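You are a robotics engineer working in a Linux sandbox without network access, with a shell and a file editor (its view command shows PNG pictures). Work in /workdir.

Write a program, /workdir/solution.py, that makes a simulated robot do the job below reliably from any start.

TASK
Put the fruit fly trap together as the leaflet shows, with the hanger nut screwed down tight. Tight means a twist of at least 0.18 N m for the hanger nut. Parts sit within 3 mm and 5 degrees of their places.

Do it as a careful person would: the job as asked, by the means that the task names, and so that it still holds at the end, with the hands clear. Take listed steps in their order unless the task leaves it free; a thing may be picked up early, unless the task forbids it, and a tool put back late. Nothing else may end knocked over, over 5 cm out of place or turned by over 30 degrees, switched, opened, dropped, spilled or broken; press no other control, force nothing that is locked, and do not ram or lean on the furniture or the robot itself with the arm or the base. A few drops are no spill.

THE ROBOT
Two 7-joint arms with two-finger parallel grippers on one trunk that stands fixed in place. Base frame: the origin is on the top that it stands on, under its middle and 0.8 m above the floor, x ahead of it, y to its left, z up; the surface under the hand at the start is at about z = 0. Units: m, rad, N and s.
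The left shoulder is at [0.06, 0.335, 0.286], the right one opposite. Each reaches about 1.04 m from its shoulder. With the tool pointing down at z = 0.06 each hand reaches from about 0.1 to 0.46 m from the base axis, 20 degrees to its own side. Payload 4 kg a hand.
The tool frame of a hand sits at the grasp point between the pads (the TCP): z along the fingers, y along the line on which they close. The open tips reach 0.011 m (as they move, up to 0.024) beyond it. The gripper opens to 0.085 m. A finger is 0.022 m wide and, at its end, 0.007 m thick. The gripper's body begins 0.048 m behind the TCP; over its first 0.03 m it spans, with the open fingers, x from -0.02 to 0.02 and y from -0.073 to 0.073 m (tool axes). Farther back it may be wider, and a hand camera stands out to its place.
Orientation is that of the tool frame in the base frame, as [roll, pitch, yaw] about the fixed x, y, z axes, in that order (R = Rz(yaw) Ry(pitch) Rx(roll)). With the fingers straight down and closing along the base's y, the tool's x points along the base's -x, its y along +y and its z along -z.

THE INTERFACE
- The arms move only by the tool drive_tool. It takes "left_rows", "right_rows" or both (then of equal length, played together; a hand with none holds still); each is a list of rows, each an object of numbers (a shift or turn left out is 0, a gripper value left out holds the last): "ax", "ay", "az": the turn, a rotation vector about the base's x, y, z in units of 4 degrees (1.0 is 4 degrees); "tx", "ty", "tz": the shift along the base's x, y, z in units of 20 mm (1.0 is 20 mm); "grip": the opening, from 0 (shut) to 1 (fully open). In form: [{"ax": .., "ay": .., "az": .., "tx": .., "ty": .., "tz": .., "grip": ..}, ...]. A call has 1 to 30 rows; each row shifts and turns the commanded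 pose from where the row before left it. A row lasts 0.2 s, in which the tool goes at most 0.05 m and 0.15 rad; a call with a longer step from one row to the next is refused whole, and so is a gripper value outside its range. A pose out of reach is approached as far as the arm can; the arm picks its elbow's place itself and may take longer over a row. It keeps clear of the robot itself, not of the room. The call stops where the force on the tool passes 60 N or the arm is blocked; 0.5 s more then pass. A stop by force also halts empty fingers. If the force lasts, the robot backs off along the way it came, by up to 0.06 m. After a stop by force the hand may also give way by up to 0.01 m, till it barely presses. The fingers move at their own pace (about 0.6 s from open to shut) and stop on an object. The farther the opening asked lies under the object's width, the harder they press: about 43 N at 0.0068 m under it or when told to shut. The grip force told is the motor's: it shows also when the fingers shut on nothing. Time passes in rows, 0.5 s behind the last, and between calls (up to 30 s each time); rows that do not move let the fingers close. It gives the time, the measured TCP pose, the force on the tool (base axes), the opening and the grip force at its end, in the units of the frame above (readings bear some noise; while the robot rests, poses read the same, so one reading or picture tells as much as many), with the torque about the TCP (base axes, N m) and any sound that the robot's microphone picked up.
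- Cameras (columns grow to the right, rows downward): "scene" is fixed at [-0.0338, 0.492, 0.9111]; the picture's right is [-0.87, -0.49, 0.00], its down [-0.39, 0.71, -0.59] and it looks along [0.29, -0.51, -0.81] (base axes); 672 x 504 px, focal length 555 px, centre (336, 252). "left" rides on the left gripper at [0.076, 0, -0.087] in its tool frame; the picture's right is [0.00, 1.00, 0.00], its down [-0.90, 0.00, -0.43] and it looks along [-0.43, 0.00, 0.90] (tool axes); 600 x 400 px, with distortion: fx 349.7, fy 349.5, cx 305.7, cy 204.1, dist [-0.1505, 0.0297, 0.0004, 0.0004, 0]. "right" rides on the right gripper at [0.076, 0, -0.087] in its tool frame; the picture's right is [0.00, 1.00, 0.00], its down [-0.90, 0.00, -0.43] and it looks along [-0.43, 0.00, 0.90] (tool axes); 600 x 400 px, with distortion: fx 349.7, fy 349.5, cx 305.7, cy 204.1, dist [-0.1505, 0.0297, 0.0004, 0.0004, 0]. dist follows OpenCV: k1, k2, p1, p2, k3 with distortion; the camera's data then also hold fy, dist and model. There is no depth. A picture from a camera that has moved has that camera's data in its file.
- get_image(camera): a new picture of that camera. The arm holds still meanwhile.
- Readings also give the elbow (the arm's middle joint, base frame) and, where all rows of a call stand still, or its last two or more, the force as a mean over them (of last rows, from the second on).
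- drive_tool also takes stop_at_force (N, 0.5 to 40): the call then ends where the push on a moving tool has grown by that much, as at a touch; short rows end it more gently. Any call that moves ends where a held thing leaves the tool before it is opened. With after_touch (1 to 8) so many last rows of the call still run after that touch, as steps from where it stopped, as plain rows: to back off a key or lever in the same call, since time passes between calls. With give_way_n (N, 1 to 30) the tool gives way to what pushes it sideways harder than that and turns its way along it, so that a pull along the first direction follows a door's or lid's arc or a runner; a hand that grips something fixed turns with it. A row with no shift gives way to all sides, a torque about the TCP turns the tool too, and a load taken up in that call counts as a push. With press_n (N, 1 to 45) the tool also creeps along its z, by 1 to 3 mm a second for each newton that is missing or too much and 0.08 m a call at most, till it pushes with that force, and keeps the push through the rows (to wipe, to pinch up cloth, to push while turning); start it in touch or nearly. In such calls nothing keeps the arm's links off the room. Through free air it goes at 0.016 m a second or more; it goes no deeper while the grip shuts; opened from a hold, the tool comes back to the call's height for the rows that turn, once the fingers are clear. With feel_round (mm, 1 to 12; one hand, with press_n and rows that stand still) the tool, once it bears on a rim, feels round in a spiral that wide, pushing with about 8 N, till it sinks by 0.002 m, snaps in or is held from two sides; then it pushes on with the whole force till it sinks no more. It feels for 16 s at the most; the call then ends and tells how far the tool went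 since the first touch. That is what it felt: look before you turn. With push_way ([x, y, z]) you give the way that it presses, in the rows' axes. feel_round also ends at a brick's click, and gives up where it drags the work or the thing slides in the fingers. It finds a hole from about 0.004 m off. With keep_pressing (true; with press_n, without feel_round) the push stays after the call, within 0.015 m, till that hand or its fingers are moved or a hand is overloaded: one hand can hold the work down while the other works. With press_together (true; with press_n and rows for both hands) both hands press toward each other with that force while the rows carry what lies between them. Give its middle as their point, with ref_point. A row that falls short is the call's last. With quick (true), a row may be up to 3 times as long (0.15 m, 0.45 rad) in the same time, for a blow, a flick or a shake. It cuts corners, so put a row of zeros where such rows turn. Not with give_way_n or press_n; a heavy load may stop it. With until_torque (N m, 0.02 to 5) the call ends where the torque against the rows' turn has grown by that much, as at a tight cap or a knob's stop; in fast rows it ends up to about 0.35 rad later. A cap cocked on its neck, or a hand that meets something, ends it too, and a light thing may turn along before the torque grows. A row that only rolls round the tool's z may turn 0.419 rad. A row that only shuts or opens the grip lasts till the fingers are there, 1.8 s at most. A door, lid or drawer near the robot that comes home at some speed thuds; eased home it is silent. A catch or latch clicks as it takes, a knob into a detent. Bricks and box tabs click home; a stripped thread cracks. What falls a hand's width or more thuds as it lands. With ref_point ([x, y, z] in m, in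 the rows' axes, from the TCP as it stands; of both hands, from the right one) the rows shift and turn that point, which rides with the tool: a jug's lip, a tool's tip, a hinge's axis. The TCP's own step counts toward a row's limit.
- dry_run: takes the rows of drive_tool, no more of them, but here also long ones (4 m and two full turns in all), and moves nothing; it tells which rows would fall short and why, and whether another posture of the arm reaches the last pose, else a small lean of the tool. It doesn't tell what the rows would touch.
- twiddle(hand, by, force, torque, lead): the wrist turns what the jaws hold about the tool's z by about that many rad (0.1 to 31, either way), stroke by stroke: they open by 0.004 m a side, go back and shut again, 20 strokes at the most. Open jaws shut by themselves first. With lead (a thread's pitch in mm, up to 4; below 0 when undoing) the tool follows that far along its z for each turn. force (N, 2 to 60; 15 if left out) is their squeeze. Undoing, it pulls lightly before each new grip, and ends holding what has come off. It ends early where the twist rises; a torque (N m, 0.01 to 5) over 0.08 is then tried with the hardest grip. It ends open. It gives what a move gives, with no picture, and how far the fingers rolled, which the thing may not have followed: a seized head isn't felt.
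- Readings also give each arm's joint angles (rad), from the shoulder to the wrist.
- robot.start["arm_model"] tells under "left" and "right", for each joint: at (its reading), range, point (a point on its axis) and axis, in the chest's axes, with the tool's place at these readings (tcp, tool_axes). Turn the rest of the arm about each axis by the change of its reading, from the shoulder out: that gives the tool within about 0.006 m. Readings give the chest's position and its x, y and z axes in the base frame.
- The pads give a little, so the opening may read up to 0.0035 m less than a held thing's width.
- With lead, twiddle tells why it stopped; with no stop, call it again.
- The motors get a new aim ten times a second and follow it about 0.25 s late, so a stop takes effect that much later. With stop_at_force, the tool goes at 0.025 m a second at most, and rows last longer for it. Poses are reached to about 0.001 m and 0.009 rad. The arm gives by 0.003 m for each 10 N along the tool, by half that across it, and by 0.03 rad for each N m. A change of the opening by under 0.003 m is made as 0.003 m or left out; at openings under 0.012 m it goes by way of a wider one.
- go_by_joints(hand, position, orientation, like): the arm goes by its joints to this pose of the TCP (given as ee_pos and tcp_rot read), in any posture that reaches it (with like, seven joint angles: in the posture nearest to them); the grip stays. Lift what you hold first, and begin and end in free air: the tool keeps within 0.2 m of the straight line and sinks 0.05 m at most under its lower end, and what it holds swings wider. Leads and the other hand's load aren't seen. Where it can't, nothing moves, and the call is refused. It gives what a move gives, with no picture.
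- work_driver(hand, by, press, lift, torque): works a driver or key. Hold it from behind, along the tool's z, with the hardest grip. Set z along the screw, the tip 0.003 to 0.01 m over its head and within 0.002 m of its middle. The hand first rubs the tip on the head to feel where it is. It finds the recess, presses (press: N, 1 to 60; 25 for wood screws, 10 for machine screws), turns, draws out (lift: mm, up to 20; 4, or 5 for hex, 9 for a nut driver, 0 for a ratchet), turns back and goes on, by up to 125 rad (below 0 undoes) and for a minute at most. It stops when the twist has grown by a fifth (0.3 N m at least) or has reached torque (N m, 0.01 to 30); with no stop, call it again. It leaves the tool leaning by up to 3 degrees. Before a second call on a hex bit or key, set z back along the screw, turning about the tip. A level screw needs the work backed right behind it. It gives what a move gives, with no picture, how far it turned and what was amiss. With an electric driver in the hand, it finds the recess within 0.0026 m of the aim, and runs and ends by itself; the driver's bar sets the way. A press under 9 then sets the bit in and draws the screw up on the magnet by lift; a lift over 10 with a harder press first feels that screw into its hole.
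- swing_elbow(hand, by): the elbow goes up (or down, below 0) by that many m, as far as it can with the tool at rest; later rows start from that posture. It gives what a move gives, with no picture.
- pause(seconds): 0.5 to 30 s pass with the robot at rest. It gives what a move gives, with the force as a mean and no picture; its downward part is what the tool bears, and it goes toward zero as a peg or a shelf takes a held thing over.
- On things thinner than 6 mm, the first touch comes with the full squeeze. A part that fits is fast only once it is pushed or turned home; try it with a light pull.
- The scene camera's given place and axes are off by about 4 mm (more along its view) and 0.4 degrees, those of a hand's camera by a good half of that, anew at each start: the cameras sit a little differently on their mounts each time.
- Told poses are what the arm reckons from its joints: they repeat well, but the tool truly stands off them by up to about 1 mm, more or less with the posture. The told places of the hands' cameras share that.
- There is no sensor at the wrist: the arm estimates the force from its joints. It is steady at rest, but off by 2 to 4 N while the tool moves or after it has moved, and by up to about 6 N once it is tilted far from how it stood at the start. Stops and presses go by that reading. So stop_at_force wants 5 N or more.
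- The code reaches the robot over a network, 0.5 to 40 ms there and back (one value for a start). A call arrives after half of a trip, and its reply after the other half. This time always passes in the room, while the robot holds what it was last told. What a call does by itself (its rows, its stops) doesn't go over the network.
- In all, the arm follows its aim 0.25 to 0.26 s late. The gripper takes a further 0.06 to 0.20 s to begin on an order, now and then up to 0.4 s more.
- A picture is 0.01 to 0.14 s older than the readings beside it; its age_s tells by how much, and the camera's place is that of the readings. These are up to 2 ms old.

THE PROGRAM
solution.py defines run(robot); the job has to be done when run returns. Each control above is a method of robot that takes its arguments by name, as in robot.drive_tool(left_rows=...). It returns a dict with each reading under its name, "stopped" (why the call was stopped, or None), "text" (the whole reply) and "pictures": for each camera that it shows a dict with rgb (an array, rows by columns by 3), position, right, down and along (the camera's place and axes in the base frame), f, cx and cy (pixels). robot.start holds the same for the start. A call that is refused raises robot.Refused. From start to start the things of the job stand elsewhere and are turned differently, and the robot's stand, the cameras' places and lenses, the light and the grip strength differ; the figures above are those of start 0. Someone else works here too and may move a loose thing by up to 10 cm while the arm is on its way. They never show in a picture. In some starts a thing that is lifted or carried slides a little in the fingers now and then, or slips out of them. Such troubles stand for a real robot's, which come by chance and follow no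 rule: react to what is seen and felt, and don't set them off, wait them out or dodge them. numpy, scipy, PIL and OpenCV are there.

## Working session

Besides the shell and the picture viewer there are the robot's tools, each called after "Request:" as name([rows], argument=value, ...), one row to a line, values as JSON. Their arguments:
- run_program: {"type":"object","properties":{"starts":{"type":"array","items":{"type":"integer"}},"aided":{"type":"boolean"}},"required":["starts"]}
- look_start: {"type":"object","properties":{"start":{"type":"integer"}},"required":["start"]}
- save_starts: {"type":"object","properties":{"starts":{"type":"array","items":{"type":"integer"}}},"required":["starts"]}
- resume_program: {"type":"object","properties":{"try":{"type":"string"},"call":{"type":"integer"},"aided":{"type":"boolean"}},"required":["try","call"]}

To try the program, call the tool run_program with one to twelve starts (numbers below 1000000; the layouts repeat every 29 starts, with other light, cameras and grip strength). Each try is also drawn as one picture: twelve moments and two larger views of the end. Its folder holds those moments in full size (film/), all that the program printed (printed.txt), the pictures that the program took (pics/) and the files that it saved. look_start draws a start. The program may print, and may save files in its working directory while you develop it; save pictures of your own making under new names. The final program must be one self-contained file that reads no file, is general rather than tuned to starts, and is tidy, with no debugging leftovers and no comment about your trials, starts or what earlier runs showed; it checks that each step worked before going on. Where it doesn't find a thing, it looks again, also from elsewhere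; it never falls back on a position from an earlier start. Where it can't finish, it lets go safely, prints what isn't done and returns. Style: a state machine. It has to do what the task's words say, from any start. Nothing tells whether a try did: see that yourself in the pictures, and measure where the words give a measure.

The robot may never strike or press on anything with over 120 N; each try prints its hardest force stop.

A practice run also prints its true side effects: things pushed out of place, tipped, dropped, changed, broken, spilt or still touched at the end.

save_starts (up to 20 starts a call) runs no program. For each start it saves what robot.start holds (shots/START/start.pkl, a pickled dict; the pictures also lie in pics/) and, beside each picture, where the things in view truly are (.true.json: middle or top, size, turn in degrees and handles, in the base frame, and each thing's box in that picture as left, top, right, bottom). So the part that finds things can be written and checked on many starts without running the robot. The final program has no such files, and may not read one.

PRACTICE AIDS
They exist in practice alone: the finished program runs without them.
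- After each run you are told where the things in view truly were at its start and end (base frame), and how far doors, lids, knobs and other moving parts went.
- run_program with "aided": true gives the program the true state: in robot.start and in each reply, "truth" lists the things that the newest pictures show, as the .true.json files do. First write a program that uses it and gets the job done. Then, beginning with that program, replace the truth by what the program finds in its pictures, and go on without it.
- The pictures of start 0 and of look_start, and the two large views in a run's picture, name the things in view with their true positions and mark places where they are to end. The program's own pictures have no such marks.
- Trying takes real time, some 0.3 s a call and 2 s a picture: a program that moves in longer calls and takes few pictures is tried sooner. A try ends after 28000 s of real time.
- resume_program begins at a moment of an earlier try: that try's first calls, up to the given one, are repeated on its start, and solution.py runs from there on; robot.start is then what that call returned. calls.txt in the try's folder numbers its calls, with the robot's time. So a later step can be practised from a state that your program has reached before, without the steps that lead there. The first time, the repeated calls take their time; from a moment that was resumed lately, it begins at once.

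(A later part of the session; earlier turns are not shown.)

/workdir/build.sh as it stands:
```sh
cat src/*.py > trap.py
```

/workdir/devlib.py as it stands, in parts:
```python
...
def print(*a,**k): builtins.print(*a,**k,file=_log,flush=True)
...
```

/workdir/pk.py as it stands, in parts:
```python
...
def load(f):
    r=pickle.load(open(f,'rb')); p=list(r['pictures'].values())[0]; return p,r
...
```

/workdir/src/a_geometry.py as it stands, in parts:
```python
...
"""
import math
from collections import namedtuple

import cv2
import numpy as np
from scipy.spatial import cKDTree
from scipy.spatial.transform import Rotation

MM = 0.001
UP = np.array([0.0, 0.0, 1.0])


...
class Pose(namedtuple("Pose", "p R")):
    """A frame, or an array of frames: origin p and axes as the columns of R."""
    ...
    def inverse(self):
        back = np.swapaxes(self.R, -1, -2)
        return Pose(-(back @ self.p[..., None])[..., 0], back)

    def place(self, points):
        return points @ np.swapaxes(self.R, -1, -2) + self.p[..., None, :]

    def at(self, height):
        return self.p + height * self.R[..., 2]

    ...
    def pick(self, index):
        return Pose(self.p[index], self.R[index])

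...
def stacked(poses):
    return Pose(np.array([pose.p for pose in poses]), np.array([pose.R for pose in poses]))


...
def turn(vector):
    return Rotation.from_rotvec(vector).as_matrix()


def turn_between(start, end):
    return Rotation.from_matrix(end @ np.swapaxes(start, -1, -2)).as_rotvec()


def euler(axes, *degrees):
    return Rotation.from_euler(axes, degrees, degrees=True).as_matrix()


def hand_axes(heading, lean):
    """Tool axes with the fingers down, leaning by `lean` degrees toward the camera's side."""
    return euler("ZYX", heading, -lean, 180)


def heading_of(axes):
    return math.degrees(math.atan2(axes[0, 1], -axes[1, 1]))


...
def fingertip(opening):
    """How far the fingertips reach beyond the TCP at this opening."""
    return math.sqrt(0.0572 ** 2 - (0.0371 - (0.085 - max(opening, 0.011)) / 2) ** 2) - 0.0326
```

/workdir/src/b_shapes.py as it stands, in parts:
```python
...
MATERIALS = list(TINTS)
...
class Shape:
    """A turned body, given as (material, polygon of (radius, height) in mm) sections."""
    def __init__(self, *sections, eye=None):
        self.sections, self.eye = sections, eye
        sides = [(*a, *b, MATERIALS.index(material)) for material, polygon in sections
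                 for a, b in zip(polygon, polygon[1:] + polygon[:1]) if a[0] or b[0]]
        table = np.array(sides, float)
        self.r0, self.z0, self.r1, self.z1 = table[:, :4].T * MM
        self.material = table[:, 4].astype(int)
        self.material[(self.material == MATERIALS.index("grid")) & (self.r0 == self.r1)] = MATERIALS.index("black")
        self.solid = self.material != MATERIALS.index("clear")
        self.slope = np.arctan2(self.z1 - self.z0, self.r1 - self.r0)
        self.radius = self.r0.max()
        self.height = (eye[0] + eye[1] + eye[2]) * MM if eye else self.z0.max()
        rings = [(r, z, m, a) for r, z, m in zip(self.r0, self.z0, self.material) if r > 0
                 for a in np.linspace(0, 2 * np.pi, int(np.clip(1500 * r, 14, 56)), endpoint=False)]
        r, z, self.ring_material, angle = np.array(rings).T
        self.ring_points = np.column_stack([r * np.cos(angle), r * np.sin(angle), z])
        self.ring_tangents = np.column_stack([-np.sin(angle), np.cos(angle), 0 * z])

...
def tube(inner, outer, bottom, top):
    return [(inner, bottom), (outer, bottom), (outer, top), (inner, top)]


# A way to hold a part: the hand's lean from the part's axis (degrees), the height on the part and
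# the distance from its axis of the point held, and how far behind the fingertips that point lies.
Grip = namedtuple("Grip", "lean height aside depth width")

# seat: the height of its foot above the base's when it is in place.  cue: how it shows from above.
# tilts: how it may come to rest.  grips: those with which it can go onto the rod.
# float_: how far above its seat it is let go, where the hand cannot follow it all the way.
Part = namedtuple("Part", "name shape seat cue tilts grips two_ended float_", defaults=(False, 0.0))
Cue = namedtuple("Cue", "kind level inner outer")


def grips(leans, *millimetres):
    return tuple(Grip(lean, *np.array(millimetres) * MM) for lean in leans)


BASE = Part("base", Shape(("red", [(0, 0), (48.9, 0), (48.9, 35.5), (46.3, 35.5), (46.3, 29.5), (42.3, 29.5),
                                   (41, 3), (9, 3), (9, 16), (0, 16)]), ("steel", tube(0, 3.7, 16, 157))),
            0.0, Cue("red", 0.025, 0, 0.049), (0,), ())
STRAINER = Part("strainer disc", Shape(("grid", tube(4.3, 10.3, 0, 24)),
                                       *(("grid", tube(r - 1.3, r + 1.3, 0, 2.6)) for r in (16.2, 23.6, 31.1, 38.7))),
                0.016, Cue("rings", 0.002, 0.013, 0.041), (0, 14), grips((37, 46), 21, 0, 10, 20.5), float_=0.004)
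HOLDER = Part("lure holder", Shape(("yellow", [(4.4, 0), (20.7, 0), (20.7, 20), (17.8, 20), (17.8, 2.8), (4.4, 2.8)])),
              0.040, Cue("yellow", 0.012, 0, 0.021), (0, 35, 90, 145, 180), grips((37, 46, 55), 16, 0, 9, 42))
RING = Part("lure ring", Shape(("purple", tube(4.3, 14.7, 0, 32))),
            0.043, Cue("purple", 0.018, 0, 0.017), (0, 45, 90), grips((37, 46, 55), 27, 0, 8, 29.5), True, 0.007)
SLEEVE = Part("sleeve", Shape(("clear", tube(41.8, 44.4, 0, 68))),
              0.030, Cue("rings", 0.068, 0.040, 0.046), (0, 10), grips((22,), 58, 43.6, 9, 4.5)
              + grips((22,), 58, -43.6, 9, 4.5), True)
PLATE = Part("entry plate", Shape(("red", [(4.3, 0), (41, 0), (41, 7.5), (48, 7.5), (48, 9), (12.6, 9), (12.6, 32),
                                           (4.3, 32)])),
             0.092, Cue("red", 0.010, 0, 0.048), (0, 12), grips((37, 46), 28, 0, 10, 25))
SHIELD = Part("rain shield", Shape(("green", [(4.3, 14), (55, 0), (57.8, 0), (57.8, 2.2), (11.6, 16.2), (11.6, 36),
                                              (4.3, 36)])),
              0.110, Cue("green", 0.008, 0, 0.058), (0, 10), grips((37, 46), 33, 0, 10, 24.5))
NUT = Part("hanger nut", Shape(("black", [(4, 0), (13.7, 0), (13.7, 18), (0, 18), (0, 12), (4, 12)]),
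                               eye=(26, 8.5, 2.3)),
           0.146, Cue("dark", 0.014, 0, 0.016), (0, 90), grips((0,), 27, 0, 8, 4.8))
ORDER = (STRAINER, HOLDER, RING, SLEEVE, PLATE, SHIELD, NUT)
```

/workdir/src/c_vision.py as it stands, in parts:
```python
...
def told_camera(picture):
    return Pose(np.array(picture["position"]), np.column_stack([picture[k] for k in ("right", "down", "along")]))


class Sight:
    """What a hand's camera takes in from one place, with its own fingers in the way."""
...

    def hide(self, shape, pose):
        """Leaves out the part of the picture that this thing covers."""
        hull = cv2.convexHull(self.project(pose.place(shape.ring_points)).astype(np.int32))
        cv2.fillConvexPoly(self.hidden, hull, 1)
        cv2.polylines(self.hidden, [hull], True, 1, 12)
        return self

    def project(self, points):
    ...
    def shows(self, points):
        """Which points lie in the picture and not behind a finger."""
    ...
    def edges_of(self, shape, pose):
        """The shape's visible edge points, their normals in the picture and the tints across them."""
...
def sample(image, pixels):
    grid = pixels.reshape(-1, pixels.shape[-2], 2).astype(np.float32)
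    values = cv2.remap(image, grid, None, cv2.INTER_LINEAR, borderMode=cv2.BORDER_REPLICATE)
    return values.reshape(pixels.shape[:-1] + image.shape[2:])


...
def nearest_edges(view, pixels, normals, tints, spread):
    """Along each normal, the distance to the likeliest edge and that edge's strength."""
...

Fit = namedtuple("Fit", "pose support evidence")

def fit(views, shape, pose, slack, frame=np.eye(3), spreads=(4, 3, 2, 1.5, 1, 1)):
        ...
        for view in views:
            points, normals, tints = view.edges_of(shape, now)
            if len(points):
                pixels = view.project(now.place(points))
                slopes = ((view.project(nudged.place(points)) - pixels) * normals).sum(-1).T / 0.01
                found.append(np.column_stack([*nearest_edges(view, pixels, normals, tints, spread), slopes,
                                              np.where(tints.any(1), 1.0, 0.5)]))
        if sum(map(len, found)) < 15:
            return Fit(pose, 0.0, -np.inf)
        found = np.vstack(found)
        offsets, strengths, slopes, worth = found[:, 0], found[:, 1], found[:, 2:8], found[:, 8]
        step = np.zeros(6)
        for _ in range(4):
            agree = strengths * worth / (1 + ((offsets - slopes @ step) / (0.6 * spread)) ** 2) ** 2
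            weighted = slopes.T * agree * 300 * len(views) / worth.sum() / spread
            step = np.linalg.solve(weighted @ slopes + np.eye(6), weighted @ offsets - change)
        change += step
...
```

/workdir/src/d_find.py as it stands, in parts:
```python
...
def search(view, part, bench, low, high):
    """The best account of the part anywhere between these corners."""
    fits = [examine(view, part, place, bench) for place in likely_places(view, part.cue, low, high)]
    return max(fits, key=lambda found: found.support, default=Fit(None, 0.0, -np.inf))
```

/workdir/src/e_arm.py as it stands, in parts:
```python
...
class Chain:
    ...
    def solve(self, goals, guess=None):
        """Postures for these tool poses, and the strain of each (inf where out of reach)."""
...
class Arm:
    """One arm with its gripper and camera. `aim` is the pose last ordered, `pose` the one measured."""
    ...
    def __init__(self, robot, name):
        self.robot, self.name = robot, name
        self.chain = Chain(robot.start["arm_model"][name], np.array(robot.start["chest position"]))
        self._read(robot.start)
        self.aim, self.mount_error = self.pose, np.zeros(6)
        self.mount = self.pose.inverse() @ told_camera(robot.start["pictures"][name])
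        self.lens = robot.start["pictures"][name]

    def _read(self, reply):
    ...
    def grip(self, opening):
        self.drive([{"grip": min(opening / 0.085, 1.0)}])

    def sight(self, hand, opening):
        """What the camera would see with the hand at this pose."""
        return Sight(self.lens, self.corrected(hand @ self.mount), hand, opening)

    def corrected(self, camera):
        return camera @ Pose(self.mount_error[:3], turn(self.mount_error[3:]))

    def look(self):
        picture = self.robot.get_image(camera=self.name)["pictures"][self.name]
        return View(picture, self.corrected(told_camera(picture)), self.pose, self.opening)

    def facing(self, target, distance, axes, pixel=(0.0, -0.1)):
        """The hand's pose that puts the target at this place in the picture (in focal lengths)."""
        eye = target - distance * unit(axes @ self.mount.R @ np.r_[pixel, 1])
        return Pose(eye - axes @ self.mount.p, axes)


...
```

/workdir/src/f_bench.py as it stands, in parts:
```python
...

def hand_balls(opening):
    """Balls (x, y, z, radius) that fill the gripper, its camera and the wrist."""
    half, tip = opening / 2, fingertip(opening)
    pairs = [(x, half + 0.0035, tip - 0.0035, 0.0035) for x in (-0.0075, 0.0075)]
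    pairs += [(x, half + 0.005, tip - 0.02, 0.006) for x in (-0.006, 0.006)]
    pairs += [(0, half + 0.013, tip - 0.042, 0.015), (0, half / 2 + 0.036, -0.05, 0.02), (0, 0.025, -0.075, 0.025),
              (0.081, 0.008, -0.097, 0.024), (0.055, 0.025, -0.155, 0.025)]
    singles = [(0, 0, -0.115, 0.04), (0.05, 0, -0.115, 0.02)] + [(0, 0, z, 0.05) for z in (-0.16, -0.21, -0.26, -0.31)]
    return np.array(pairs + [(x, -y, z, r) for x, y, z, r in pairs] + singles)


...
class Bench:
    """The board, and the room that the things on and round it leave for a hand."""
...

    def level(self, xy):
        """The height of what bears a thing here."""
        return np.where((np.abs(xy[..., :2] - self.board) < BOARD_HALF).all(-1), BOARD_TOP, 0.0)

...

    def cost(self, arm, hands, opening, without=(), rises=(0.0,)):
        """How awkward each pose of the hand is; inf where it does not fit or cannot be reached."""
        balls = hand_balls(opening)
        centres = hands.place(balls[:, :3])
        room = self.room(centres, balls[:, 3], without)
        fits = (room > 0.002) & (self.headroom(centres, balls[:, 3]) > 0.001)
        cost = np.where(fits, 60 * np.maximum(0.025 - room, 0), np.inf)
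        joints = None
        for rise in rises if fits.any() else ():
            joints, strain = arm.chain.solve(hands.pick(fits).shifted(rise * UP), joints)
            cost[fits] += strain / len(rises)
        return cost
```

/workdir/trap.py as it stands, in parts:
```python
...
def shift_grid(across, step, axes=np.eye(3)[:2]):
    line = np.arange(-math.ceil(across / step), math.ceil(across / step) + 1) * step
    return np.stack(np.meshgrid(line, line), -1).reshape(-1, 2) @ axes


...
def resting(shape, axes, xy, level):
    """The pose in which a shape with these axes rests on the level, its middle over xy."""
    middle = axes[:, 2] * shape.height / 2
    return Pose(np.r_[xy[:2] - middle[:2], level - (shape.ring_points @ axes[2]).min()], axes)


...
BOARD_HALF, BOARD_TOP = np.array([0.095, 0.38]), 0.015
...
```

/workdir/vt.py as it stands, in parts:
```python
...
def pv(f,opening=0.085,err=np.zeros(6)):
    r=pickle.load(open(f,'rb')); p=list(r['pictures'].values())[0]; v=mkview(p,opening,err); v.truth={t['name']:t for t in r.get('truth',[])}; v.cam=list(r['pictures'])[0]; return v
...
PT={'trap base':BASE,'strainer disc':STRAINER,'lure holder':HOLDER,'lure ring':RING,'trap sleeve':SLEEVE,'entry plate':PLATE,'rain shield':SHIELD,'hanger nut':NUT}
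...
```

```bash
cd /workdir && cat runs/020_start14/solution.py; cat runs/020_start14/log.txt | head -40; python3 -c "
import pickle;p=pickle.load(open('shots/0/start.pkl','rb'));print(p['arm_model']['left']['range']);print(p.keys())"; cat t4.py | head -40; cat runs/021_start7/log.txt | cut -c1-150 | head -30
```

```text
import sys; sys.path.insert(0,'/workdir')
from devlib import *
def run(robot):
    d=Dev(robot); h='left'
    d.call('pause',seconds=0.5)
    def st(tag):
        T={t['name']:t for t in robot.get_image(camera='left')['truth']}
        n,b=T.get('hanger nut'),T.get('trap base'); r=d.last
        p,R=d.pose(h); hd=np.degrees(np.arctan2(R[1,0],R[0,0]))
        print(tag,'p',r[h+'_ee_pos'],'hd %.1f'%hd,'F',r[h+'_contact_force'],'T',r[h+'_torque'],'open',r[h+'_opening'],'| nut',n and (n['centre'],n['yaw'],n['tilt']),'base',b and (b['centre'],b['yaw'],b['tilt']),r['stopped'])
        extra(d)
        return n
    n=st('s')
    c=np.array(n['centre']); c[2]=0.215
    p,R=d.pose(h); hd=np.degrees(np.arctan2(R[1,0],R[0,0])); print(hd)
    d.mv(h,c,hl(hd,0)); d.mv(h,c,hl(53,0)); d.mv(h,c,hl(145,0));  d.gj(h,c,hl(145,0)); print(d.last['text'])
    for a in (135,125,115,105,95,85,75,65,53): d.mv(h,c,hl(a,0)); st('air')
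    d.grip(h,0.2); d.pic(h,'eye0')
    d.mv(h,c-up(0.02),step=0.001,stop_at_force=5); st('touch'); d.pic(h,'eye1')
    d.grip(h,0); st('grip'); d.pic(h,'eye2')
    for P in (30,45):
      for i in range(9):
        d.call('drive_tool',left_rows=[{'az':-1.5}]*2+[{}]*2,press_n=P)
        st('P%d turn%d'%(P,i))
        if d.last['stopped']: break
    print(d.last['text']); d.pic(h,'eye3')
s p [0.2924, 0.0586, 0.194] hd -51.1 F [-0.6, 1.1, 0.4] T [-0.11, -0.29, 0.12] open 0.0417 | nut ([0.291, 0.059, 0.18], -127.0, 0) base ([0.291, 0.059, 0.094], 33.0, 0) None
-51.10783532566943
go left dt 2.0 err [-0.2 -0.4  0.2] 0.04 got [-1.344, -0.702, -1.555, 1.899, -0.726, 1.332, -2.529] None
t: 497.5
left_ee_pos: [0.2908, 0.0586, 0.2152]
left_tcp_rot: [3.141, 0.0, 2.531]
left_contact_force: [0.5, 2.6, -0.2]
left_torque: [-0.43, 0.08, -0.03]
left_opening: 0.0417
left_finger_force: 0.1
left_joint angles: [-1.344, -0.702, -1.555, 1.899, -0.726, 1.332, -2.529]
left_elbow: [-0.014, 0.0632, 0.603]
right_ee_pos: [0.3, -0.2498, 0.2999]
right_tcp_rot: [3.141, 0.004, 0.002]
right_contact_force: [0.9, 0.5, 0.8]
right_torque: [-0.08, 0.22, -0.1]
right_opening: 0.0399
right_finger_force: 0.0
right_joint angles: [-1.449, 0.253, -1.986, 1.962, 0.237, 1.293, -0.614]
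right_elbow: [0.058, -0.43, 0.6949]
chest position: [-0.0001, -0.0, 0.2856]
chest axes: [[1.0, 0.0, 0.0], [0.0, 1.0, 0.0], [0.0, 0.0, 1.0]]
air p [0.291, 0.0587, 0.215] hd 135.0 F [-0.5, 1.3, -0.9] T [-0.1, -0.13, -0.09] open 0.0417 | nut ([0.291, 0.059, 0.18], -127.0, 0) base ([0.291, 0.059, 0.094], 33.0, 0) None
air p [0.2913, 0.0587, 0.215] hd 125.2 F [-0.3, 0.8, 0.1] T [0.01, -0.22, 0.0] open 0.0417 | nut ([0.291, 0.059, 0.18], -127.0, 0) base ([0.291, 0.059, 0.094], 33.0, 0) None
air p [0.291, 0.0594, 0.2145] hd 114.9 F [0.0, 1.3, -0.6] T [-0.11, -0.16, 0.11] open 0.0417 | nut ([0.291, 0.059, 0.18], -127.0, 0) base ([0.291, 0.059, 0.094], 33.0, 0) None
air p [0.2911, 0.0594, 0.2149] hd 104.9 F [-0.8, 1.4, -0.6] T [-0.08, -0.27, 0.05] open 0.0417 | nut ([0.291, 0.059, 0.18], -127.0, 0) base ([0.291, 0.059, 0.094], 33.0, 0) None
air p [0.2913, 0.0591, 0.2149] hd 95.1 F [-0.7, -0.1, -1.1] T [-0.03, -0.13, 0.01] open 0.0417 | nut ([0.291, 0.059, 0.18], -127.0, 0) base ([0.291, 0.059, 0.094], 33.0, 0) None
air p [0.2907, 0.0587, 0.2148] hd 84.7 F [0.0, -0.2, -1.3] T [-0.09, -0.03, 0.15] open 0.0417 | nut ([0.291, 0.059, 0.18], -127.0, 0) base ([0.291, 0.059, 0.094], 33.0, 0) None
air p [0.2912, 0.059, 0.215] hd 74.9 F [-1.5, 2.1, -1.4] T [-0.18, -0.38, 0.03] open 0.0417 | nut ([0.291, 0.059, 0.18], -127.0, 0) base ([0.291, 0.059, 0.094], 33.0, 0) None
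air p [0.2916, 0.0588, 0.2156] hd 65.1 F [-0.9, 1.3, -0.1] T [-0.06, -0.32, 0.03] open 0.0417 | nut ([0.291, 0.059, 0.18], -127.0, 0) base ([0.291, 0.059, 0.094], 33.0, 0) None
air p [0.2907, 0.0592, 0.2148] hd 53.1 F [-1.5, 1.3, 0.5] T [-0.23, -0.28, -0.03] open 0.0417 | nut ([0.291, 0.059, 0.18], -127.0, 0) base ([0.291, 0.059, 0.094], 33.0, 0) None
grip 0.0172 0.1
STOP stopped in row 16 (left hand): the force on the tool changed by as much as was asked; the 
left at [0.2917 0.0589 0.2031] err mm [ 0.7 -0.1  8.1] deg 0.26 F [-1.7, 1.5, 0.7] open 0.0172 [-1.487, -0.447, -1.977, 1.922, -0.463, 1.084, -1.227]
touch p [0.2917, 0.0589, 0.2031] hd 53.1 F [-1.7, 1.5, 0.7] T [-0.24, -0.37, 0.11] open 0.0172 | nut ([0.291, 0.059, 0.18], -127.0, 0) base ([0.291, 0.059, 0.094], 33.0, 0) stopped in row 16 (left hand): the force on the tool changed by as much as was asked; the commanded pose now lies on the row's line, as far along as the tool got
grip 0.0048 34.6
grip p [0.2916, 0.0588, 0.2036] hd 53.1 F [-1.8, 1.6, 1.9] T [-0.35, -0.31, 0.08] open 0.0048 | nut ([0.291, 0.059, 0.18], -127.0, 0) base ([0.291, 0.059, 0.094], 33.0, 0) None
P30 turn0 p [0.292, 0.0587, 0.2035] hd 41.2 F [-5.4, 4.8, 29.3] T [0.04, -0.29, 0.2] open 0.0048 | nut ([0.291, 0.059, 0.18], -138.0, 0) base ([0.291, 0.059, 0.093], 33.0, 0) None
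P30 turn1 p [0.2923, 0.0587, 0.2036] hd 29.5 F [-6.1, 5.8, 29.5] T [0.11, -0.23, 0.44] open 0.0053 | nut ([0.292, 0.059, 0.18], -150.0, 0) base ([0.292, 0.059, 0.093], 32.0, 0) None
P30 turn2 p [0.2927, 0.0588, 0.2035] hd 17.9 F [-5.5, 6.3, 32.0] T [0.02, -0.2, 0.32] open 0.0053 | nut ([0.292, 0.059, 0.18], -161.0, 0) base ([0.292, 0.059, 0.093], 31.0, 0) None
[[-3.05433, 3.05433], [-2.19911, 2.19911], [-3.05433, 3.05433], [0.03491, 2.53073], [-3.05433, 3.05433], [-2.04204, 2.04204], [-3.05433, 3.05433]]
dict_keys(['stopped', 'text', 't', 'left_ee_pos', 'left_tcp_rot', 'left_contact_force', 'left_torque', 'left_opening', 'left_finger_force', 'left_joint angles', 'left_elbow', 'right_ee_pos', 'right_tcp_rot', 'right_contact_force', 'right_torque', 'right_opening', 'right_finger_force', 'right_joint angles', 'right_elbow', 'chest position', 'chest axes', 'pictures', 'arm_model'])
from vt import *
from scipy.spatial import cKDTree
dims=dict(bR=49,bH=37,bri=45.5,bL=30,brl=42,bF=4,bB=8,bBH=16,rod=4,rodH=157,
 sb=4.5,sh=10.5,sH=24,sR=40,sRi=37,sT=2.5,
 hb=4.5,hR=21,hH=20,hri=18,hF=3, rb=4.5,rR=15,rH=32, vi=41.5,vR=44.5,vH=68,
 pb=4.5,pR=48,p0=6,p1=9,ph=13,pH=32, db=4.5,dR=58,dE=2,dh=12.5,dC=20,dH=36)
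def shapes(d):
    g=type('o',(),d)
    return {'trap base':Shape(("red",[(0,0),(g.bR,0),(g.bR,g.bH),(g.bri,g.bH),(g.bri,g.bL),(g.brl,g.bL),(g.brl,g.bF),(g.bB,g.bF),(g.bB,g.bBH),(0,g.bBH)]),("steel",tube(0,g.rod,g.bBH,g.rodH))),
    'strainer disc':Shape(("black",tube(g.sb,g.sh,0,g.sH)),("black",tube(g.sRi,g.sR,0,g.sT))),
    'lure holder':Shape(("yellow",[(g.hb,0),(g.hR,0),(g.hR,g.hH),(g.hri,g.hH),(g.hri,g.hF),(g.hb,g.hF)])),
    'lure ring':Shape(("purple",tube(g.rb,g.rR,0,g.rH))),'trap sleeve':Shape(("clear",tube(g.vi,g.vR,0,g.vH))),
    'entry plate':Shape(("red",[(g.pb,0),(41.5,0),(41.5,g.p0),(g.pR,g.p0),(g.pR,g.p1),(g.ph,g.p1),(g.ph,g.pH),(g.pb,g.pH)])),
    'rain shield':Shape(("green",[(g.db,14),(55,0),(g.dR,0),(g.dR,g.dE),(g.dh,g.dC),(g.dh,g.dH),(g.db,g.dH)]))}
fixed={'rodH':.05,'sH':.2,'hH':.2,'rH':.2,'vH':.2,'pH':.2,'dH':.2}
XY7={'strainer disc':(.2853,-.195),'entry plate':(.285,-.075),'trap base':(.285,.055),'lure ring':(.243,-.288),'trap sleeve':(.295,.193),'rain shield':(.295,.318)}
XY14={'strainer disc':(.285,-.195),'entry plate':(.278,-.082),'trap base':(.285,.055),'lure holder':(.33,-.288),'trap sleeve':(.285,.183),'rain shield':(.295,.318)}
data=[(7,f,XY7) for f in sorted(glob.glob('runs/021_start7/*.pkl'))]+[(14,f,XY14) for f in sorted(glob.glob('runs/005_start14/*.pkl'))]
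x={}; sig={}
def par(k,v,s):
    if k not in x: x[k]=np.array(v,float); sig[k]=(np.array(v,float),np.array(s,float))
for k,v in dims.items(): par(k,[v],[fixed.get(k,1.5)])
V=[]
for s,f,XY in data:
    v=pv(f); par((s,v.cam),np.zeros(6),[.0025]*3+[.004]*3); par(f,np.zeros(6),[.0004]*3+[.0008]*3); V.append(v); v.base=v.camera
    for n in XY: par((s,n),XY[n],[.001,.001])
x[(7,'left')][:]=[-.0016,-.0019,-.002,0,.006,.003]; x[(7,'right')][:]=[.0004,.001,-.0015,-.005,.0015,.004]
idx={};o=0
for k in x: idx[k]=slice(o,o+len(x[k])); o+=len(x[k])
def setcam(v,e): v.camera=v.base@Pose(e[:3],turn(e[3:]))
for it,spread in enumerate((4,4,3,3,2,2,1.5,1.5,1,1,1,1,1,1)):
    d={k:x[k][0] for k in dims}; S=shapes(d); dS={}
    for k in dims:
        S2=shapes({**d,k:d[k]+1e-5})
        for n in S:
            g=(S2[n].ring_points-S[n].ring_points)/1e-5
            if np.abs(g).max()>0: dS.setdefault(n,{})[k]=g
    H=np.zeros((o,o)); b=np.zeros(o); ims=[]
    for (s,f,XY),v in zip(data,V):
        e=x[(s,v.cam)]+x[f]
0 right lure holder 25 -180 0.58 [-0.642  0.792 -1.051  2.295  0.623  0.967  2.232] [[-0.48  0.64 -0.76  2.3   0.42  0.85  2.52]] 5.3
lure holder -10 none
lure holder -10 none
1 right lure holder -35 30 0.44 [0.403 0.56  0.012 2.258 0.084 0.934 0.059] [[0.42 0.56 0.03 2.26 0.08 0.93 0.07]] 10.1
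2 right strainer disc 25 150 0.41 [-0.291  0.665 -0.581  2.04   0.063  0.85   2.323] [[-0.23  0.64 -0.49  2.04 -0.01  0.85  2.4 ]] 9.1
3 right strainer disc -10 60 0.32 [ 0.501  0.368 -0.134  2.255  0.18   0.693  0.271] [[0.64 0.36 0.04 2.26 0.1  0.68 0.36]] 8.5
4 right strainer disc -10 120 0.46 [0.735 0.298 0.028 2.375 0.328 0.52  1.094] [[0.79 0.3  0.09 2.37 0.3  0.52 1.13]] 5.8
5 right strainer disc -35 105 0.07 [1.227 0.6   0.19  2.098 0.393 0.942 0.471] [[1.21 0.6  0.16 2.1  0.4  0.95 0.46]] 5.7
6 right entry plate 25 120 0.18 [ 0.019  0.536 -0.375  2.21  -0.476  0.557  2.166] [[ 0.01  0.54 -0.39  2.21 -0.46  0.55  2.14]] 6.8
7 right entry plate -10 60 0.13 [0.869 0.476 0.    2.005 0.04  0.827 0.154] [[0.89 0.48 0.03 2.   0.03 0.83 0.16]] 7.5
8 right entry plate -10 120 0.15 [1.035 0.433 0.087 2.096 0.19  0.698 0.99 ] [[1.04 0.43 0.09 2.1  0.19 0.7  0.99]] 5.9
9 right entry plate -35 120 0.01 [1.363 0.688 0.108 1.84  0.419 1.093 0.543] [[1.39 0.69 0.15 1.84 0.4  1.08 0.57]] 4.7
10 right trap base 25 120 0.01 [ 0.506  0.318 -0.131  1.845 -0.476  0.993  1.733] [[ 0.47  0.32 -0.18  1.85 -0.46  0.98  1.72]] 5.7
11 right trap base -10 60 0.18 [ 1.054  0.586  0.021  1.286 -0.009  1.445  0.019] [[ 1.05  0.59  0.02  1.29 -0.01  1.44  0.01]] 6.4
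12 right trap base -10 120 0.15 [1.229 0.499 0.061 1.438 0.112 1.316 0.887] [[1.23 0.5  0.06 1.44 0.11 1.31 0.88]] 4.7
13 right trap base -35 150 0.11 [1.644 0.635 0.099 1.471 0.475 1.386 0.894] [[1.68 0.63 0.16 1.48 0.45 1.37 0.91]] 3.8
14 right lure ring 25 150 0.25 [-0.723  0.684 -0.82   2.166  0.314  0.887  2.3  ] [[-0.6   0.61 -0.63  2.17  0.18  0.86  2.47]] 8.3
lure ring -10 none
lure ring -10 none
15 right lure ring -35 60 0.23 [0.721 0.569 0.093 2.143 0.223 1.011 0.246] [[0.72 0.57 0.1  2.14 0.22 1.01 0.25]] 7.9
16 left trap base 25 60 0.26 [ 1.531  0.456  0.374  1.644  0.188  1.344 -2.283] [[ 1.5   0.45  0.33  1.64  0.21  1.35 -2.3 ]] 7.9
17 left trap base -10 60 0.02 [ 0.646  0.148  0.014  1.95  -0.206  1.033 -1.574] [[ 0.6   0.15 -0.03  1.95 -0.2   1.03 -1.58]] 4.0
18 left trap base -10 180 0.28 [ 0.981  0.096 -0.133  2.014  0.204  0.965  1.915] [[1.11 0.09 0.01 2.02 0.19 0.96 1.94]] 9.1
19 left trap base -35 -135 0.14 [1.552 0.527 0.086 1.67  0.428 1.374 0.714] [[1.59 0.53 0.15 1.67 0.4  1.36 0.74]] 4.7
20 left trap sleeve 25 -150 0.44 [-0.286  0.621 -0.576  1.99   0.024  0.935  2.349] [[-0.22  0.6  -0.48  1.99 -0.03  0.93  2.41]] 6.4
21 left trap sleeve -10 -60 0.27 [0.607 0.319 0.012 2.204 0.101 0.777 0.375] [[0.63 0.32 0.04 2.2  0.09 0.78 0.38]] 8.0
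22 left trap sleeve -10 -120 0.34 [0.728 0.257 0.035 2.313 0.283 0.623 1.164] [[0.76 0.25 0.07 2.31 0.27 0.62 1.19]] 6.1
23 left trap sleeve -35 -120 0.19 [1.274 0.499 0.143 2.187 0.545 0.911 0.524] [[1.31 0.5  0.19 2.19 0.52 0.9  0.55]] 5.4
24 left rain shield 25 -90 0.42 [-1.04   0.511 -0.557  2.335 -0.204  0.593  2.267] [[-1.02  0.51 -0.52  2.33 -0.23  0.6   2.3 ]] 8.3
25 left rain shield -10 -30 0.36 [-0.356  0.372 -0.599  2.314  0.387  0.726 -0.019] [[0.14 0.3  0.02 2.33 0.1  0.67 0.32]] 8.3
```

```bash
cd /workdir && python3 - <<'E'
import re
def sub(f,a,b,n=1):
    s=open(f).read(); assert s.count(a)>=1,(f,a); open(f,'w').write(s.replace(a,b) if n==0 else s.replace(a,b,n))
sub('src/a_geometry.py','''import math
from collections import namedtuple

import cv2
import numpy as np
from scipy.spatial import cKDTree
''','''import copy
import math
from collections import namedtuple
from enum import Enum

import cv2
import numpy as np
''')
# parts
s=open('src/b_shapes.py').read()
i=s.index('# A way to hold a part')
s=s[:i]+'''# A way to hold a part: the hand's lean from the part's axis (degrees), the height on the part and
# the distance from its axis of the point held, how far behind the fingertips that point lies,
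# and the part's width there.
Grip = namedtuple("Grip", "lean height aside depth width")

# How a part shows from above: its colour or pattern, at which height and between which radii,
# and the support that its outline needs to be believed.
Cue = namedtuple("Cue", "kind level inner outer sure")

# seat: the height of its foot above the base's when it is in place.  tilts: how it may come to rest.
# grips: those with which it can go onto the rod.  handling: those with which it can only be moved
# or stood up.  short: how far above its seat the hand stops lowering it.
Part = namedtuple("Part", "name shape seat cue tilts grips handling short two_ended", defaults=((), (), 0.0, False))


def grips(leans, *millimetres):
    return tuple(Grip(lean, *np.array(millimetres) * MM) for lean in leans)


BASE = Part("base",
            Shape(("red", [(0, 0), (48.9, 0), (48.9, 35.5), (46.3, 35.5), (46.3, 29.5), (42.3, 29.5), (41, 3), (9, 3),
                           (9, 16), (0, 16)]), ("steel", tube(0, 3.7, 16, 157))),
            0.0, Cue("red", 0.025, 0, 0.049, 0.45), (0,))
STRAINER = Part("strainer disc",
                Shape(("grid", tube(4.3, 10.3, 0, 24)),
                      *(("grid", tube(r - 1.3, r + 1.3, 0, 2.6)) for r in (16.2, 23.6, 31.1, 38.7))),
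                0.016, Cue("rings", 0.002, 0.013, 0.041, 0.36), (0, 14),
                grips((37, 46), 21, 0, 10, 20.5), grips((18, 0, -18), 18, 0, 8, 20.5), 0.004)
HOLDER = Part("lure holder",
              Shape(("yellow", [(4.4, 0), (20.7, 0), (20.7, 20), (17.8, 20), (17.8, 2.8), (4.4, 2.8)])),
              0.040, Cue("yellow", 0.012, 0, 0.021, 0.5), (0, 35, 90, 145, 180),
              grips((37, 46, 55), 16, 0, 9, 42),
              grips((18, 0, -18, -35, 70, 90, 110), 14, 0, 7, 42) + grips((128, 145, 180, 215), 6, 0, 7, 42))
RING = Part("lure ring", Shape(("purple", tube(4.3, 14.7, 0, 32))),
            0.043, Cue("purple", 0.018, 0, 0.017, 0.5), (0, 45, 90),
            grips((37, 46, 55), 27, 0, 8, 29.5), grips((18, 0, -18, -35, 68, 90, -60), 22, 0, 6, 29.5), 0.007, True)
SLEEVE = Part("sleeve", Shape(("clear", tube(41.8, 44.4, 0, 68))),
              0.030, Cue("rings", 0.068, 0.040, 0.046, 0.5), (0, 10),
              grips((22,), 58, 43.6, 9, 4.5) + grips((22,), 58, -43.6, 9, 4.5),
              grips((0,), 58, 43.6, 9, 4.5) + grips((0,), 58, -43.6, 9, 4.5), two_ended=True)
PLATE = Part("entry plate",
             Shape(("red", [(4.3, 0), (41, 0), (41, 7.5), (48, 7.5), (48, 9), (12.6, 9), (12.6, 32), (4.3, 32)])),
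             0.092, Cue("red", 0.010, 0, 0.048, 0.5), (0, 12),
             grips((37, 46), 28, 0, 10, 25), grips((18, 0, -18), 25, 0, 8, 25))
SHIELD = Part("rain shield",
              Shape(("green", [(4.3, 14), (55, 0), (57.8, 0), (57.8, 2.2), (11.6, 16.2), (11.6, 36), (4.3, 36)])),
              0.110, Cue("green", 0.008, 0, 0.058, 0.35), (0, 10),
              grips((37, 46), 33, 0, 10, 24.5), grips((18, 0, -18), 31, 0, 8, 24.5))
NUT = Part("hanger nut",
           Shape(("black", [(4, 0), (13.7, 0), (13.7, 18), (0, 18), (0, 12), (4, 12)]), eye=(26, 8.5, 2.3)),
           0.146, Cue("dark", 0.014, 0, 0.016, 0.55), (0, 90), grips((0,), 27, 0, 8, 4.8),
           grips((55, 64, -26, -35), 14.5, 0, 6, 27.4) + grips((90, 120, 145, -60, -90, -125), 9, 0, 5, 27.4), 0.007)
ORDER = (STRAINER, HOLDER, RING, SLEEVE, PLATE, SHIELD, NUT)


'''
open('src/b_shapes.py','w').write(s)
# vision
sub('src/c_vision.py','''    def hide(self, shape, pose):
        """Leaves out the part of the picture that this thing covers."""
        hull = cv2.convexHull(self.project(pose.place(shape.ring_points)).astype(np.int32))
        cv2.fillConvexPoly(self.hidden, hull, 1)
        cv2.polylines(self.hidden, [hull], True, 1, 12)
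        return self
''','''    def without(self, things):
        """The same sight, less the parts of the picture that these (shape, pose) pairs cover."""
        rest = copy.copy(self)
        rest.hidden = self.hidden.copy()
        for shape, pose in things:
            pixels = self.project(pose.place(shape.ring_points)).astype(np.int32)
            for section in np.unique(shape.ring_section):
                hull = cv2.convexHull(pixels[shape.ring_section == section])
                cv2.fillConvexPoly(rest.hidden, hull, 1)
                cv2.polylines(rest.hidden, [hull], True, 1, 8)
        return rest
''')
sub('src/b_shapes.py','''        sides = [(*a, *b, MATERIALS.index(material)) for material, polygon in sections
''','''        sides = [(*a, *b, MATERIALS.index(material), section) for section, (material, polygon) in enumerate(sections)
''')
sub('src/b_shapes.py','''        rings = [(r, z, m, a) for r, z, m in zip(self.r0, self.z0, self.material) if r > 0
''','''        rings = [(r, z, m, s, a) for r, z, m, s in zip(self.r0, self.z0, self.material, table[:, 5]) if r > 0
''')
sub('src/b_shapes.py','r, z, self.ring_material, angle =','r, z, self.ring_material, self.ring_section, angle =')
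s=open('src/c_vision.py').read()
i=s.index('Fit = namedtuple')
s=s[:i]+'''# support: the share of the outline that has an edge under it.  evidence: also grows with the
# outline's length.  mount: how the camera sits off its told place, where that was left free.
Fit = namedtuple("Fit", "pose support evidence mount", defaults=(None,))
NOTHING = Fit(None, 0.0, -np.inf)


def fit(views, shape, pose, slack, frame=np.eye(3), spreads=(4, 3, 2, 1.5, 1, 1)):
    """Moves the pose till the outline lies on the pictures' edges.

    slack gives how far it may be off: three shifts (m) and three turns (degrees) in `frame`,
    and after them, to calibrate the camera, the same for its mount.
    """
    scale = np.reshape(slack, (-1, 2, 3)) * [[1], [math.pi / 180]]
    count, pivot = scale.size, pose.at(shape.height / 2)

    def moved(change):
        (shift, spin), *mount = scale * change.reshape(scale.shape)
        spin = turn(frame @ spin)
        return (Pose(pivot + frame @ shift + spin @ (pose.p - pivot), spin @ pose.R),
                *(Pose(shift, turn(spin)) for shift, spin in mount))

    def apparent(view, poses, mounts=None):
        return poses if mounts is None else view.camera @ (view.camera @ mounts).inverse() @ poses

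    change = np.zeros(count)
    for spread in spreads:
        found = []
        trials = [stacked(poses) for poses in zip(*map(moved, change + 0.01 * np.eye(count + 1, count, -1)))]
        for view in views:
            poses = apparent(view, *trials)
            points, normals, tints = view.edges_of(shape, poses.pick(0))
            if len(points):
                pixels = view.project(poses.place(points))
                slopes = ((pixels[1:] - pixels[0]) * normals).sum(-1).T / 0.01
                found.append(np.column_stack([*nearest_edges(view, pixels[0], normals, tints, spread),
                                              np.where(tints.any(1), 1.0, 0.5), slopes]))
        if sum(map(len, found)) < 15:
            return NOTHING._replace(pose=pose)
        found = np.vstack(found)
        (offsets, strengths, worth), slopes = found[:, :3].T, found[:, 3:]
        step = np.zeros(count)
        for _ in range(4):
            agree = strengths * worth / (1 + ((offsets - slopes @ step) / (0.6 * spread)) ** 2) ** 2
            weighted = slopes.T * agree * 300 * len(views) / worth.sum() / spread
            step = np.linalg.solve(weighted @ slopes + np.eye(count), weighted @ offsets - change)
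        change += step
    backed = strengths * np.exp(-0.5 * (offsets - slopes @ step) ** 2)
    best, *mount = moved(change)
    return Fit(best, np.average(backed, weights=worth), worth @ (backed - 0.3), *mount)


'''
open('src/c_vision.py','w').write(s)
sub('src/d_find.py','return Fit(pose, 0.0, -np.inf)','return NOTHING._replace(pose=pose)')
sub('src/d_find.py','''    return max(fits, key=lambda found: found.support, default=Fit(None, 0.0, -np.inf))
''','''    return max((discounted(view, part, found) for found in fits), key=lambda found: found.support, default=NOTHING)


def discounted(view, part, found):
    """Trusts a fit less where much of the part is out of sight."""
    share = view.shows(found.pose.place(part.shape.ring_points)).mean()
    return found._replace(support=found.support * min(share / 0.7, 1))


def board_middle(views, guess):
    """Where the board's outline, dark against the bench, fits best near this guess."""
    middle, shifts = np.r_[guess[:2], BOARD_TOP], np.arange(-0.11, 0.11, 0.002)
    for axis in (0, 1):
        across, along = np.eye(3)[axis], np.eye(3)[1 - axis]
        lines = middle + np.linspace(-0.9, 0.9, 40)[:, None] * BOARD_HALF[1 - axis] * along + shifts[:, None, None] * across
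        score = np.zeros(len(shifts))
        for view in views:
            for side in (-1, 1):
                inner, outer = (lines + side * (BOARD_HALF[axis] + gap) * across for gap in (-0.004, 0.004))
                dark, light = (np.log(sample(view.smooth, view.project(line)).mean(-1) + 10) for line in (inner, outer))
                score += (np.clip(light - dark, 0, 0.4) * view.shows(inner) * view.shows(outer)).sum(1)
        middle += across * np.average(shifts, weights=score >= 0.9 * score.max())
    return middle[:2]

''')
sub('src/e_arm.py','self.aim, self.mount_error = self.pose, np.zeros(6)','self.aim, self.mount_error = self.pose, Pose(np.zeros(3), np.eye(3))')
sub('src/e_arm.py','''    def sight(self, hand, opening):
        """What the camera would see with the hand at this pose."""
        return Sight(self.lens, self.corrected(hand @ self.mount), hand, opening)

    def corrected(self, camera):
        return camera @ Pose(self.mount_error[:3], turn(self.mount_error[3:]))

''','')
sub('src/e_arm.py','self.corrected(told_camera(picture))','told_camera(picture) @ self.mount_error')
sub('src/e_arm.py','''        self.lens = robot.start["pictures"][name]
''','')
E
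sh build.sh; cat > t7.py <<'E'
from vt import *
import time
D=sorted(glob.glob('runs/021_start7/*base.pkl')); B=pickle.load(open('bundle.pkl','rb'))
x=B if isinstance(B,dict) else B[0]
rng=np.random.default_rng(0)
for cam in ('left','right'):
    print(cam,np.round(x[(7,cam)]*1e3,1))
    for k in range(5):
        e=np.zeros(6) if k==0 else x[(7,cam)]+rng.normal(size=6)*np.r_[[.003]*3,[.005]*3]
        V=[pv(f,err=e) for f in D if pv(f).cam==cam]
        t0=time.time()
        r=fit(V,BASE.shape,Pose(np.array([.285,.055,.015])+rng.normal(size=3)*[.003,.003,0],np.eye(3)),(.005,.005,.0002,.01,.01,.01,.003,.003,.003,.3,.3,.3),spreads=(14,12,10,8,6,5,4,3,2,1.5,1,1))
        m=Pose(e[:3],turn(e[3:]))@r.mount
        print(len(V),np.round(r.pose.p*1e3,1),round(r.support,2),np.round(m.p*1e3,1),np.round(Rotation.from_matrix(m.R).as_rotvec()*1e3,1),round(time.time()-t0,1))
E
python3 t7.py
```

```text
left [ 1.2 -1.6 -3.1 -2.3  4.1 -1.2]
4 [284.4  54.5  14.9] 0.72 [ 0.9  0.1 -3.3] [ 3.1  5.2 -5.2] 0.4
4 [284.5  54.4  14.9] 0.72 [ 0.3  0.4 -3.3] [ 4.   7.9 -7.4] 0.4
4 [284.4  54.4  14.9] 0.71 [ 1.  -2.  -3.5] [-3.7  5.2 -7.1] 0.4
4 [284.4  54.4  14.9] 0.71 [ 1.4 -1.6 -3.3] [-2.3  4.2 -8.8] 0.4
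4 [284.4  54.5  14.9] 0.71 [ 0.4  0.1 -3.4] [ 3.2  6.9 -5. ] 0.4
right [ 1.7  1.6  1.1 -0.4 -4.7  8.5]
4 [284.7  55.1  14.9] 0.67 [1.  1.3 1.4] [-1.2 -2.3 10.9] 0.5
4 [284.6  55.2  14.9] 0.68 [1.2 2.  1.5] [ 1.4 -4.2 16.2] 0.4
4 [284.6  55.1  14.9] 0.68 [1.2 1.  1.4] [-2.  -3.7 14. ] 0.4
4 [284.6  55.1  14.9] 0.68 [1.3 1.  1.5] [-1.9 -3.7 13. ] 0.4
4 [284.6  55.2  14.9] 0.68 [1.3 2.3 1.6] [ 2.5 -5.  16.7] 0.4
```

```bash
cd /workdir && python3 - <<'E'
def sub(f,a,b):
    s=open(f).read(); assert s.count(a)==1,(f,a); open(f,'w').write(s.replace(a,b))
sub('src/f_bench.py','''    def cost(self, arm, hands, opening, without=(), rises=(0.0,)):
        """How awkward each pose of the hand is; inf where it does not fit or cannot be reached."""
        balls = hand_balls(opening)
''','''    def cost(self, arm, hands, width, without=(), rises=(0.0,)):
        """How awkward each pose of the hand is; inf where it does not fit or cannot be reached."""
        balls = np.unique(np.vstack([hand_balls(width), hand_balls(widened(width))]), axis=0)
''')
sub('src/f_bench.py','''def hand_balls(opening):''','''def widened(width):
    """The opening with which the fingers go round a thing of this width."""
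    return min(width + 0.018, OPEN)


def hand_balls(opening):''')
sub('src/a_geometry.py','MM = 0.001\n','MM = 0.001\nOPEN = 0.085\n')
sub('src/a_geometry.py','(0.085 - max','(OPEN - max')
sub('src/e_arm.py','min(opening / 0.085, 1.0)','opening / OPEN')
E
cat > src/g_plan.py <<'E'
# ---------------------------------------------------------------- choosing poses

HEADINGS = np.arange(0, 360, 15)
SPINS = Rotation.from_euler("z", HEADINGS[:, None], degrees=True).as_matrix()
HOVER = 0.10

# An arm and a pose of its hand; where a part is concerned, the grip and the part's pose in the hand.
Choice = namedtuple("Choice", "cost arm hand grip held", defaults=(None,) * 4)
NO_WAY = Choice(np.inf)


def cheapest(choices):
    return min(choices, key=lambda choice: choice.cost, default=NO_WAY)


def grip_frames(grip, spins):
    """The hand's poses in the part's frame, for these turns about the part's axis."""
    axes = np.array([hand_axes(spin, grip.lean) for spin in spins])
    point = grip.height * UP + grip.aside * axes[..., 1]
    return Pose(point - (fingertip(grip.width) - grip.depth) * axes[..., 2], axes)


class Planner:
    """Weighs arms, grips and headings by reach and clearance, and shuns those that have failed."""

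    def __init__(self, arms, bench):
        self.arms, self.bench, self.failures = arms, bench, []

    def best(self, arm, hands, width, without=(), rises=(0.0,), extra=0.0):
        cost = self.bench.cost(arm, hands, width, without, rises) + extra + 0.3 * arm.parked
        cost += 0.15 * np.linalg.norm(turn_between(arm.aim.R, hands.R), axis=1)
        for failed in self.failures:
            if failed.arm is arm:
                cost += 3 * ((np.linalg.norm(hands.p - failed.hand.p, axis=1) < 0.04)
                             & (np.linalg.norm(turn_between(failed.hand.R, hands.R), axis=1) < 0.5))
        return Choice(cost.min(), arm, hands.pick(cost.argmin()))

    def vantage(self, arms, target, distance, lean, headings=HEADINGS, pixel=(0.0, -0.1)):
        """A pose from which a camera has the target at this distance and place in its picture."""
        return cheapest(self.best(arm, stacked([arm.facing(target, distance, hand_axes(heading, lean), pixel)
                                                for heading in headings]), OPEN) for arm in arms)

    def at_rod(self, arm, part, grip, held):
        """The hand's pose with the part on its seat."""
        seats = Pose(self.bench.trap().at(part.seat + part.short), SPINS)
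        rise = max(BASE.shape.height - part.seat, 0.05)
        return self.best(arm, seats @ held.inverse(), grip.width, (BASE.name, part.name), (0.0, rise))

    def grasp(self, arm, part, pose, grip):
        """The best way to put this grip on the part, with the jaws closing about level."""
        by_eye = part.shape.eye and grip in part.grips
        spins = (0, 180) if by_eye else HEADINGS + math.degrees(math.atan2(pose.R[2, 1], pose.R[2, 0])) * (pose.tilt() > 2)
        hands = pose @ grip_frames(grip, spins)
        slant = np.abs(hands.R[:, 2, 1])
        on_rod = np.linalg.norm((pose.p - self.bench.trap().p)[:2]) < 0.02
        choice = self.best(arm, hands, grip.width, (part.name, BASE.name) if on_rod else (part.name,), (0.0, HOVER),
                           np.where(slant < 0.3, 4 * slant, np.inf))
        return choice._replace(grip=grip, held=choice.hand.inverse() @ pose)

    def pickup(self, part, pose):
        """The best grasp: one that leads straight onto the rod, else one to set the part down anew."""
        ends = [pose] + [pose @ Pose(part.shape.height * UP, euler("x", 180))] * part.two_ended
        best = NO_WAY
        for grip in part.grips + part.handling:
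            detour = 0 if grip in part.grips else 3 if -40 < grip.lean < 70 else 6
            for arm, end in ((arm, end) for arm in self.arms for end in ends if detour < best.cost):
                choice = self.grasp(arm, part, end, grip)
                if choice.cost < best.cost:
                    onward = detour or min(self.at_rod(arm, part, grip, choice.held).cost, 5)
                    best = cheapest([best, choice._replace(cost=choice.cost + onward)])
        return best

    def free_spots(self, part):
        """Some places on the board with room for the part, well apart from each other."""
        spots = self.bench.board + shift_grid(0.3, 0.025, np.eye(2))
        spots = spots[(np.abs(spots - self.bench.board) < BOARD_HALF - part.shape.radius - 0.02).all(1)]
        centres = np.c_[spots, np.full(len(spots), BOARD_TOP)][:, None]
        room = self.bench.room(centres, part.shape.radius, (part.name,))
        chosen = []
        for index in np.argsort(0.1 * np.abs(spots[:, 1]) - np.minimum(room, 0.07)):
            if room[index] > 0.015 and all(np.linalg.norm(spots[index] - other) > 0.07 for other in chosen):
                chosen.append(spots[index])
        return chosen[:5]

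    def set_down(self, arm, part, grip, held):
        """Where and how to set the part down so that it is handier afterwards."""
        level = euler("z", heading_of(held.R.T))
        options = []
        for tilt in {0} | {90, -90} if 90 in part.tilts else {0}:
            for spot in self.free_spots(part):
                rests = stacked([resting(part.shape, axes, spot, BOARD_TOP) for axes in SPINS @ euler("y", tilt) @ level.T])
                for quarter in np.arange(len(SPINS)).reshape(4 if tilt else 1, -1):
                    options.append(self.best(arm, rests.pick(quarter) @ held.inverse(), grip.width, (part.name,), (0.0, HOVER),
                                             3 * bool(tilt) + np.linalg.norm(spot - arm.pose.p[:2])))
        options = sorted((choice for choice in options if choice.cost < np.inf), key=lambda choice: choice.cost)
        return cheapest(choice._replace(cost=choice.cost + self.pickup(part, choice.hand @ held).cost) for choice in options[:6])


E
python3 - <<'E'
def sub(f,a,b):
    s=open(f).read(); assert s.count(a)==1,(f,a); open(f,'w').write(s.replace(a,b))
sub('/workdir/src/f_bench.py','''    def level(self, xy):''','''    def trap(self):
        return self.things[BASE.name][1]

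    def level(self, xy):''')
sub('/workdir/src/e_arm.py','''        self.mount = self.pose.inverse() @ told_camera(robot.start["pictures"][name])
''','''        self.mount = self.pose.inverse() @ told_camera(robot.start["pictures"][name])
        self.parked = False
''')
E
sh build.sh; cat > t8.py <<'E'
from vt import *
import time,sys,types
def truth(s):
    T={}
    for f in glob.glob(f'shots/{s}/pics/*.true.json'): T.update({t['name']:t for t in json.load(open(f))['things']})
    return T
def world(s,rng):
    T=truth(s); st=pickle.load(open(f'shots/{s}/start.pkl','rb')); rb=types.SimpleNamespace(start=st)
    arms=[Arm(rb,'left'),Arm(rb,'right')]; b=Bench(); b.board=np.array((T.get('trap work board') or {'centre':[.235,.005]})['centre'][:2])
    b.things['base']=(BASE.shape,Pose(np.r_[b.board,.015],np.eye(3)))
    for n,p in PT.items():
        if n in T and p is not BASE:
            t=T[n]; c=np.array(t['centre'])
            R=euler('ZYZ',rng.uniform(0,360),90,rng.uniform(0,180)) if t['tilt'] and p is NUT else euler('ZY',t['yaw']-90,90) if t['tilt']==90 else euler('ZY',180,t['tilt']) if t['tilt'] else np.eye(3)
            b.things[p.name]=(p.shape,Pose(c-R[:,2]*p.shape.height/2,R))
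    return arms,b,Planner(arms,b)
def d(c): return f"{c.cost:.1f} {c.arm.name[0]} g{c.grip.lean if c.grip else ''} h{heading_of(c.hand.R):.0f}" if c.cost<np.inf else 'NONE'
if __name__=='__main__':
  for s in range(int(sys.argv[1]),int(sys.argv[2])):
    arms,b,P=world(s,np.random.default_rng(s)); o=f'{s}:'; t0=time.time()
    for p in ORDER:
        if p.name not in b.things: continue
        pose=b.things[p.name][1]; o+=' | '+p.name.split()[-1][:3]
        for k in range(4):
            c=P.pickup(p,pose); o+=' '+d(c)
            if c.cost==np.inf: break
            if c.grip in p.grips and P.at_rod(c.arm,p,c.grip,c.held).cost<np.inf: break
            e=P.set_down(c.arm,p,c.grip,c.held)
            if e.cost==np.inf: o+=' NOSPOT'; break
            pose=e.hand@c.held; o+=f' >({pose.p[0]:.2f},{pose.p[1]:.2f},t{pose.tilt():.0f})'
        del b.things[p.name]
    print(o,f'{time.time()-t0:.0f}s',flush=True)
E
export OMP_NUM_THREADS=1; (python3 t8.py 0 14 > o1.txt 2>&1 &) ; python3 t8.py 14 29 > o2.txt 2>&1; sleep 5; cat o1.txt o2.txt
```

```text
Traceback (most recent call last):
  File "/workdir/t8.py", line 25, in <module>
    c=P.pickup(p,pose); o+=' '+d(c)
  File "/workdir/trap.py", line 848, in pickup
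    choice = self.grasp(arm, part, end, grip)
  File "/workdir/trap.py", line 833, in grasp
    spins = (0, 180) if by_eye else HEADINGS + math.degrees(math.atan2(pose.R[2, 1], pose.R[2, 0])) * (pose.tilt() > 2)
                                                                       ~~~~~~^^^^^^
IndexError: index 2 is out of bounds for axis 0 with size 1
Traceback (most recent call last):
  File "/workdir/t8.py", line 25, in <module>
    c=P.pickup(p,pose); o+=' '+d(c)
  File "/workdir/trap.py", line 848, in pickup
    choice = self.grasp(arm, part, end, grip)
  File "/workdir/trap.py", line 833, in grasp
    spins = (0, 180) if by_eye else HEADINGS + math.degrees(math.atan2(pose.R[2, 1], pose.R[2, 0])) * (pose.tilt() > 2)
                                                                       ~~~~~~^^^^^^
IndexError: index 2 is out of bounds for axis 0 with size 1
```

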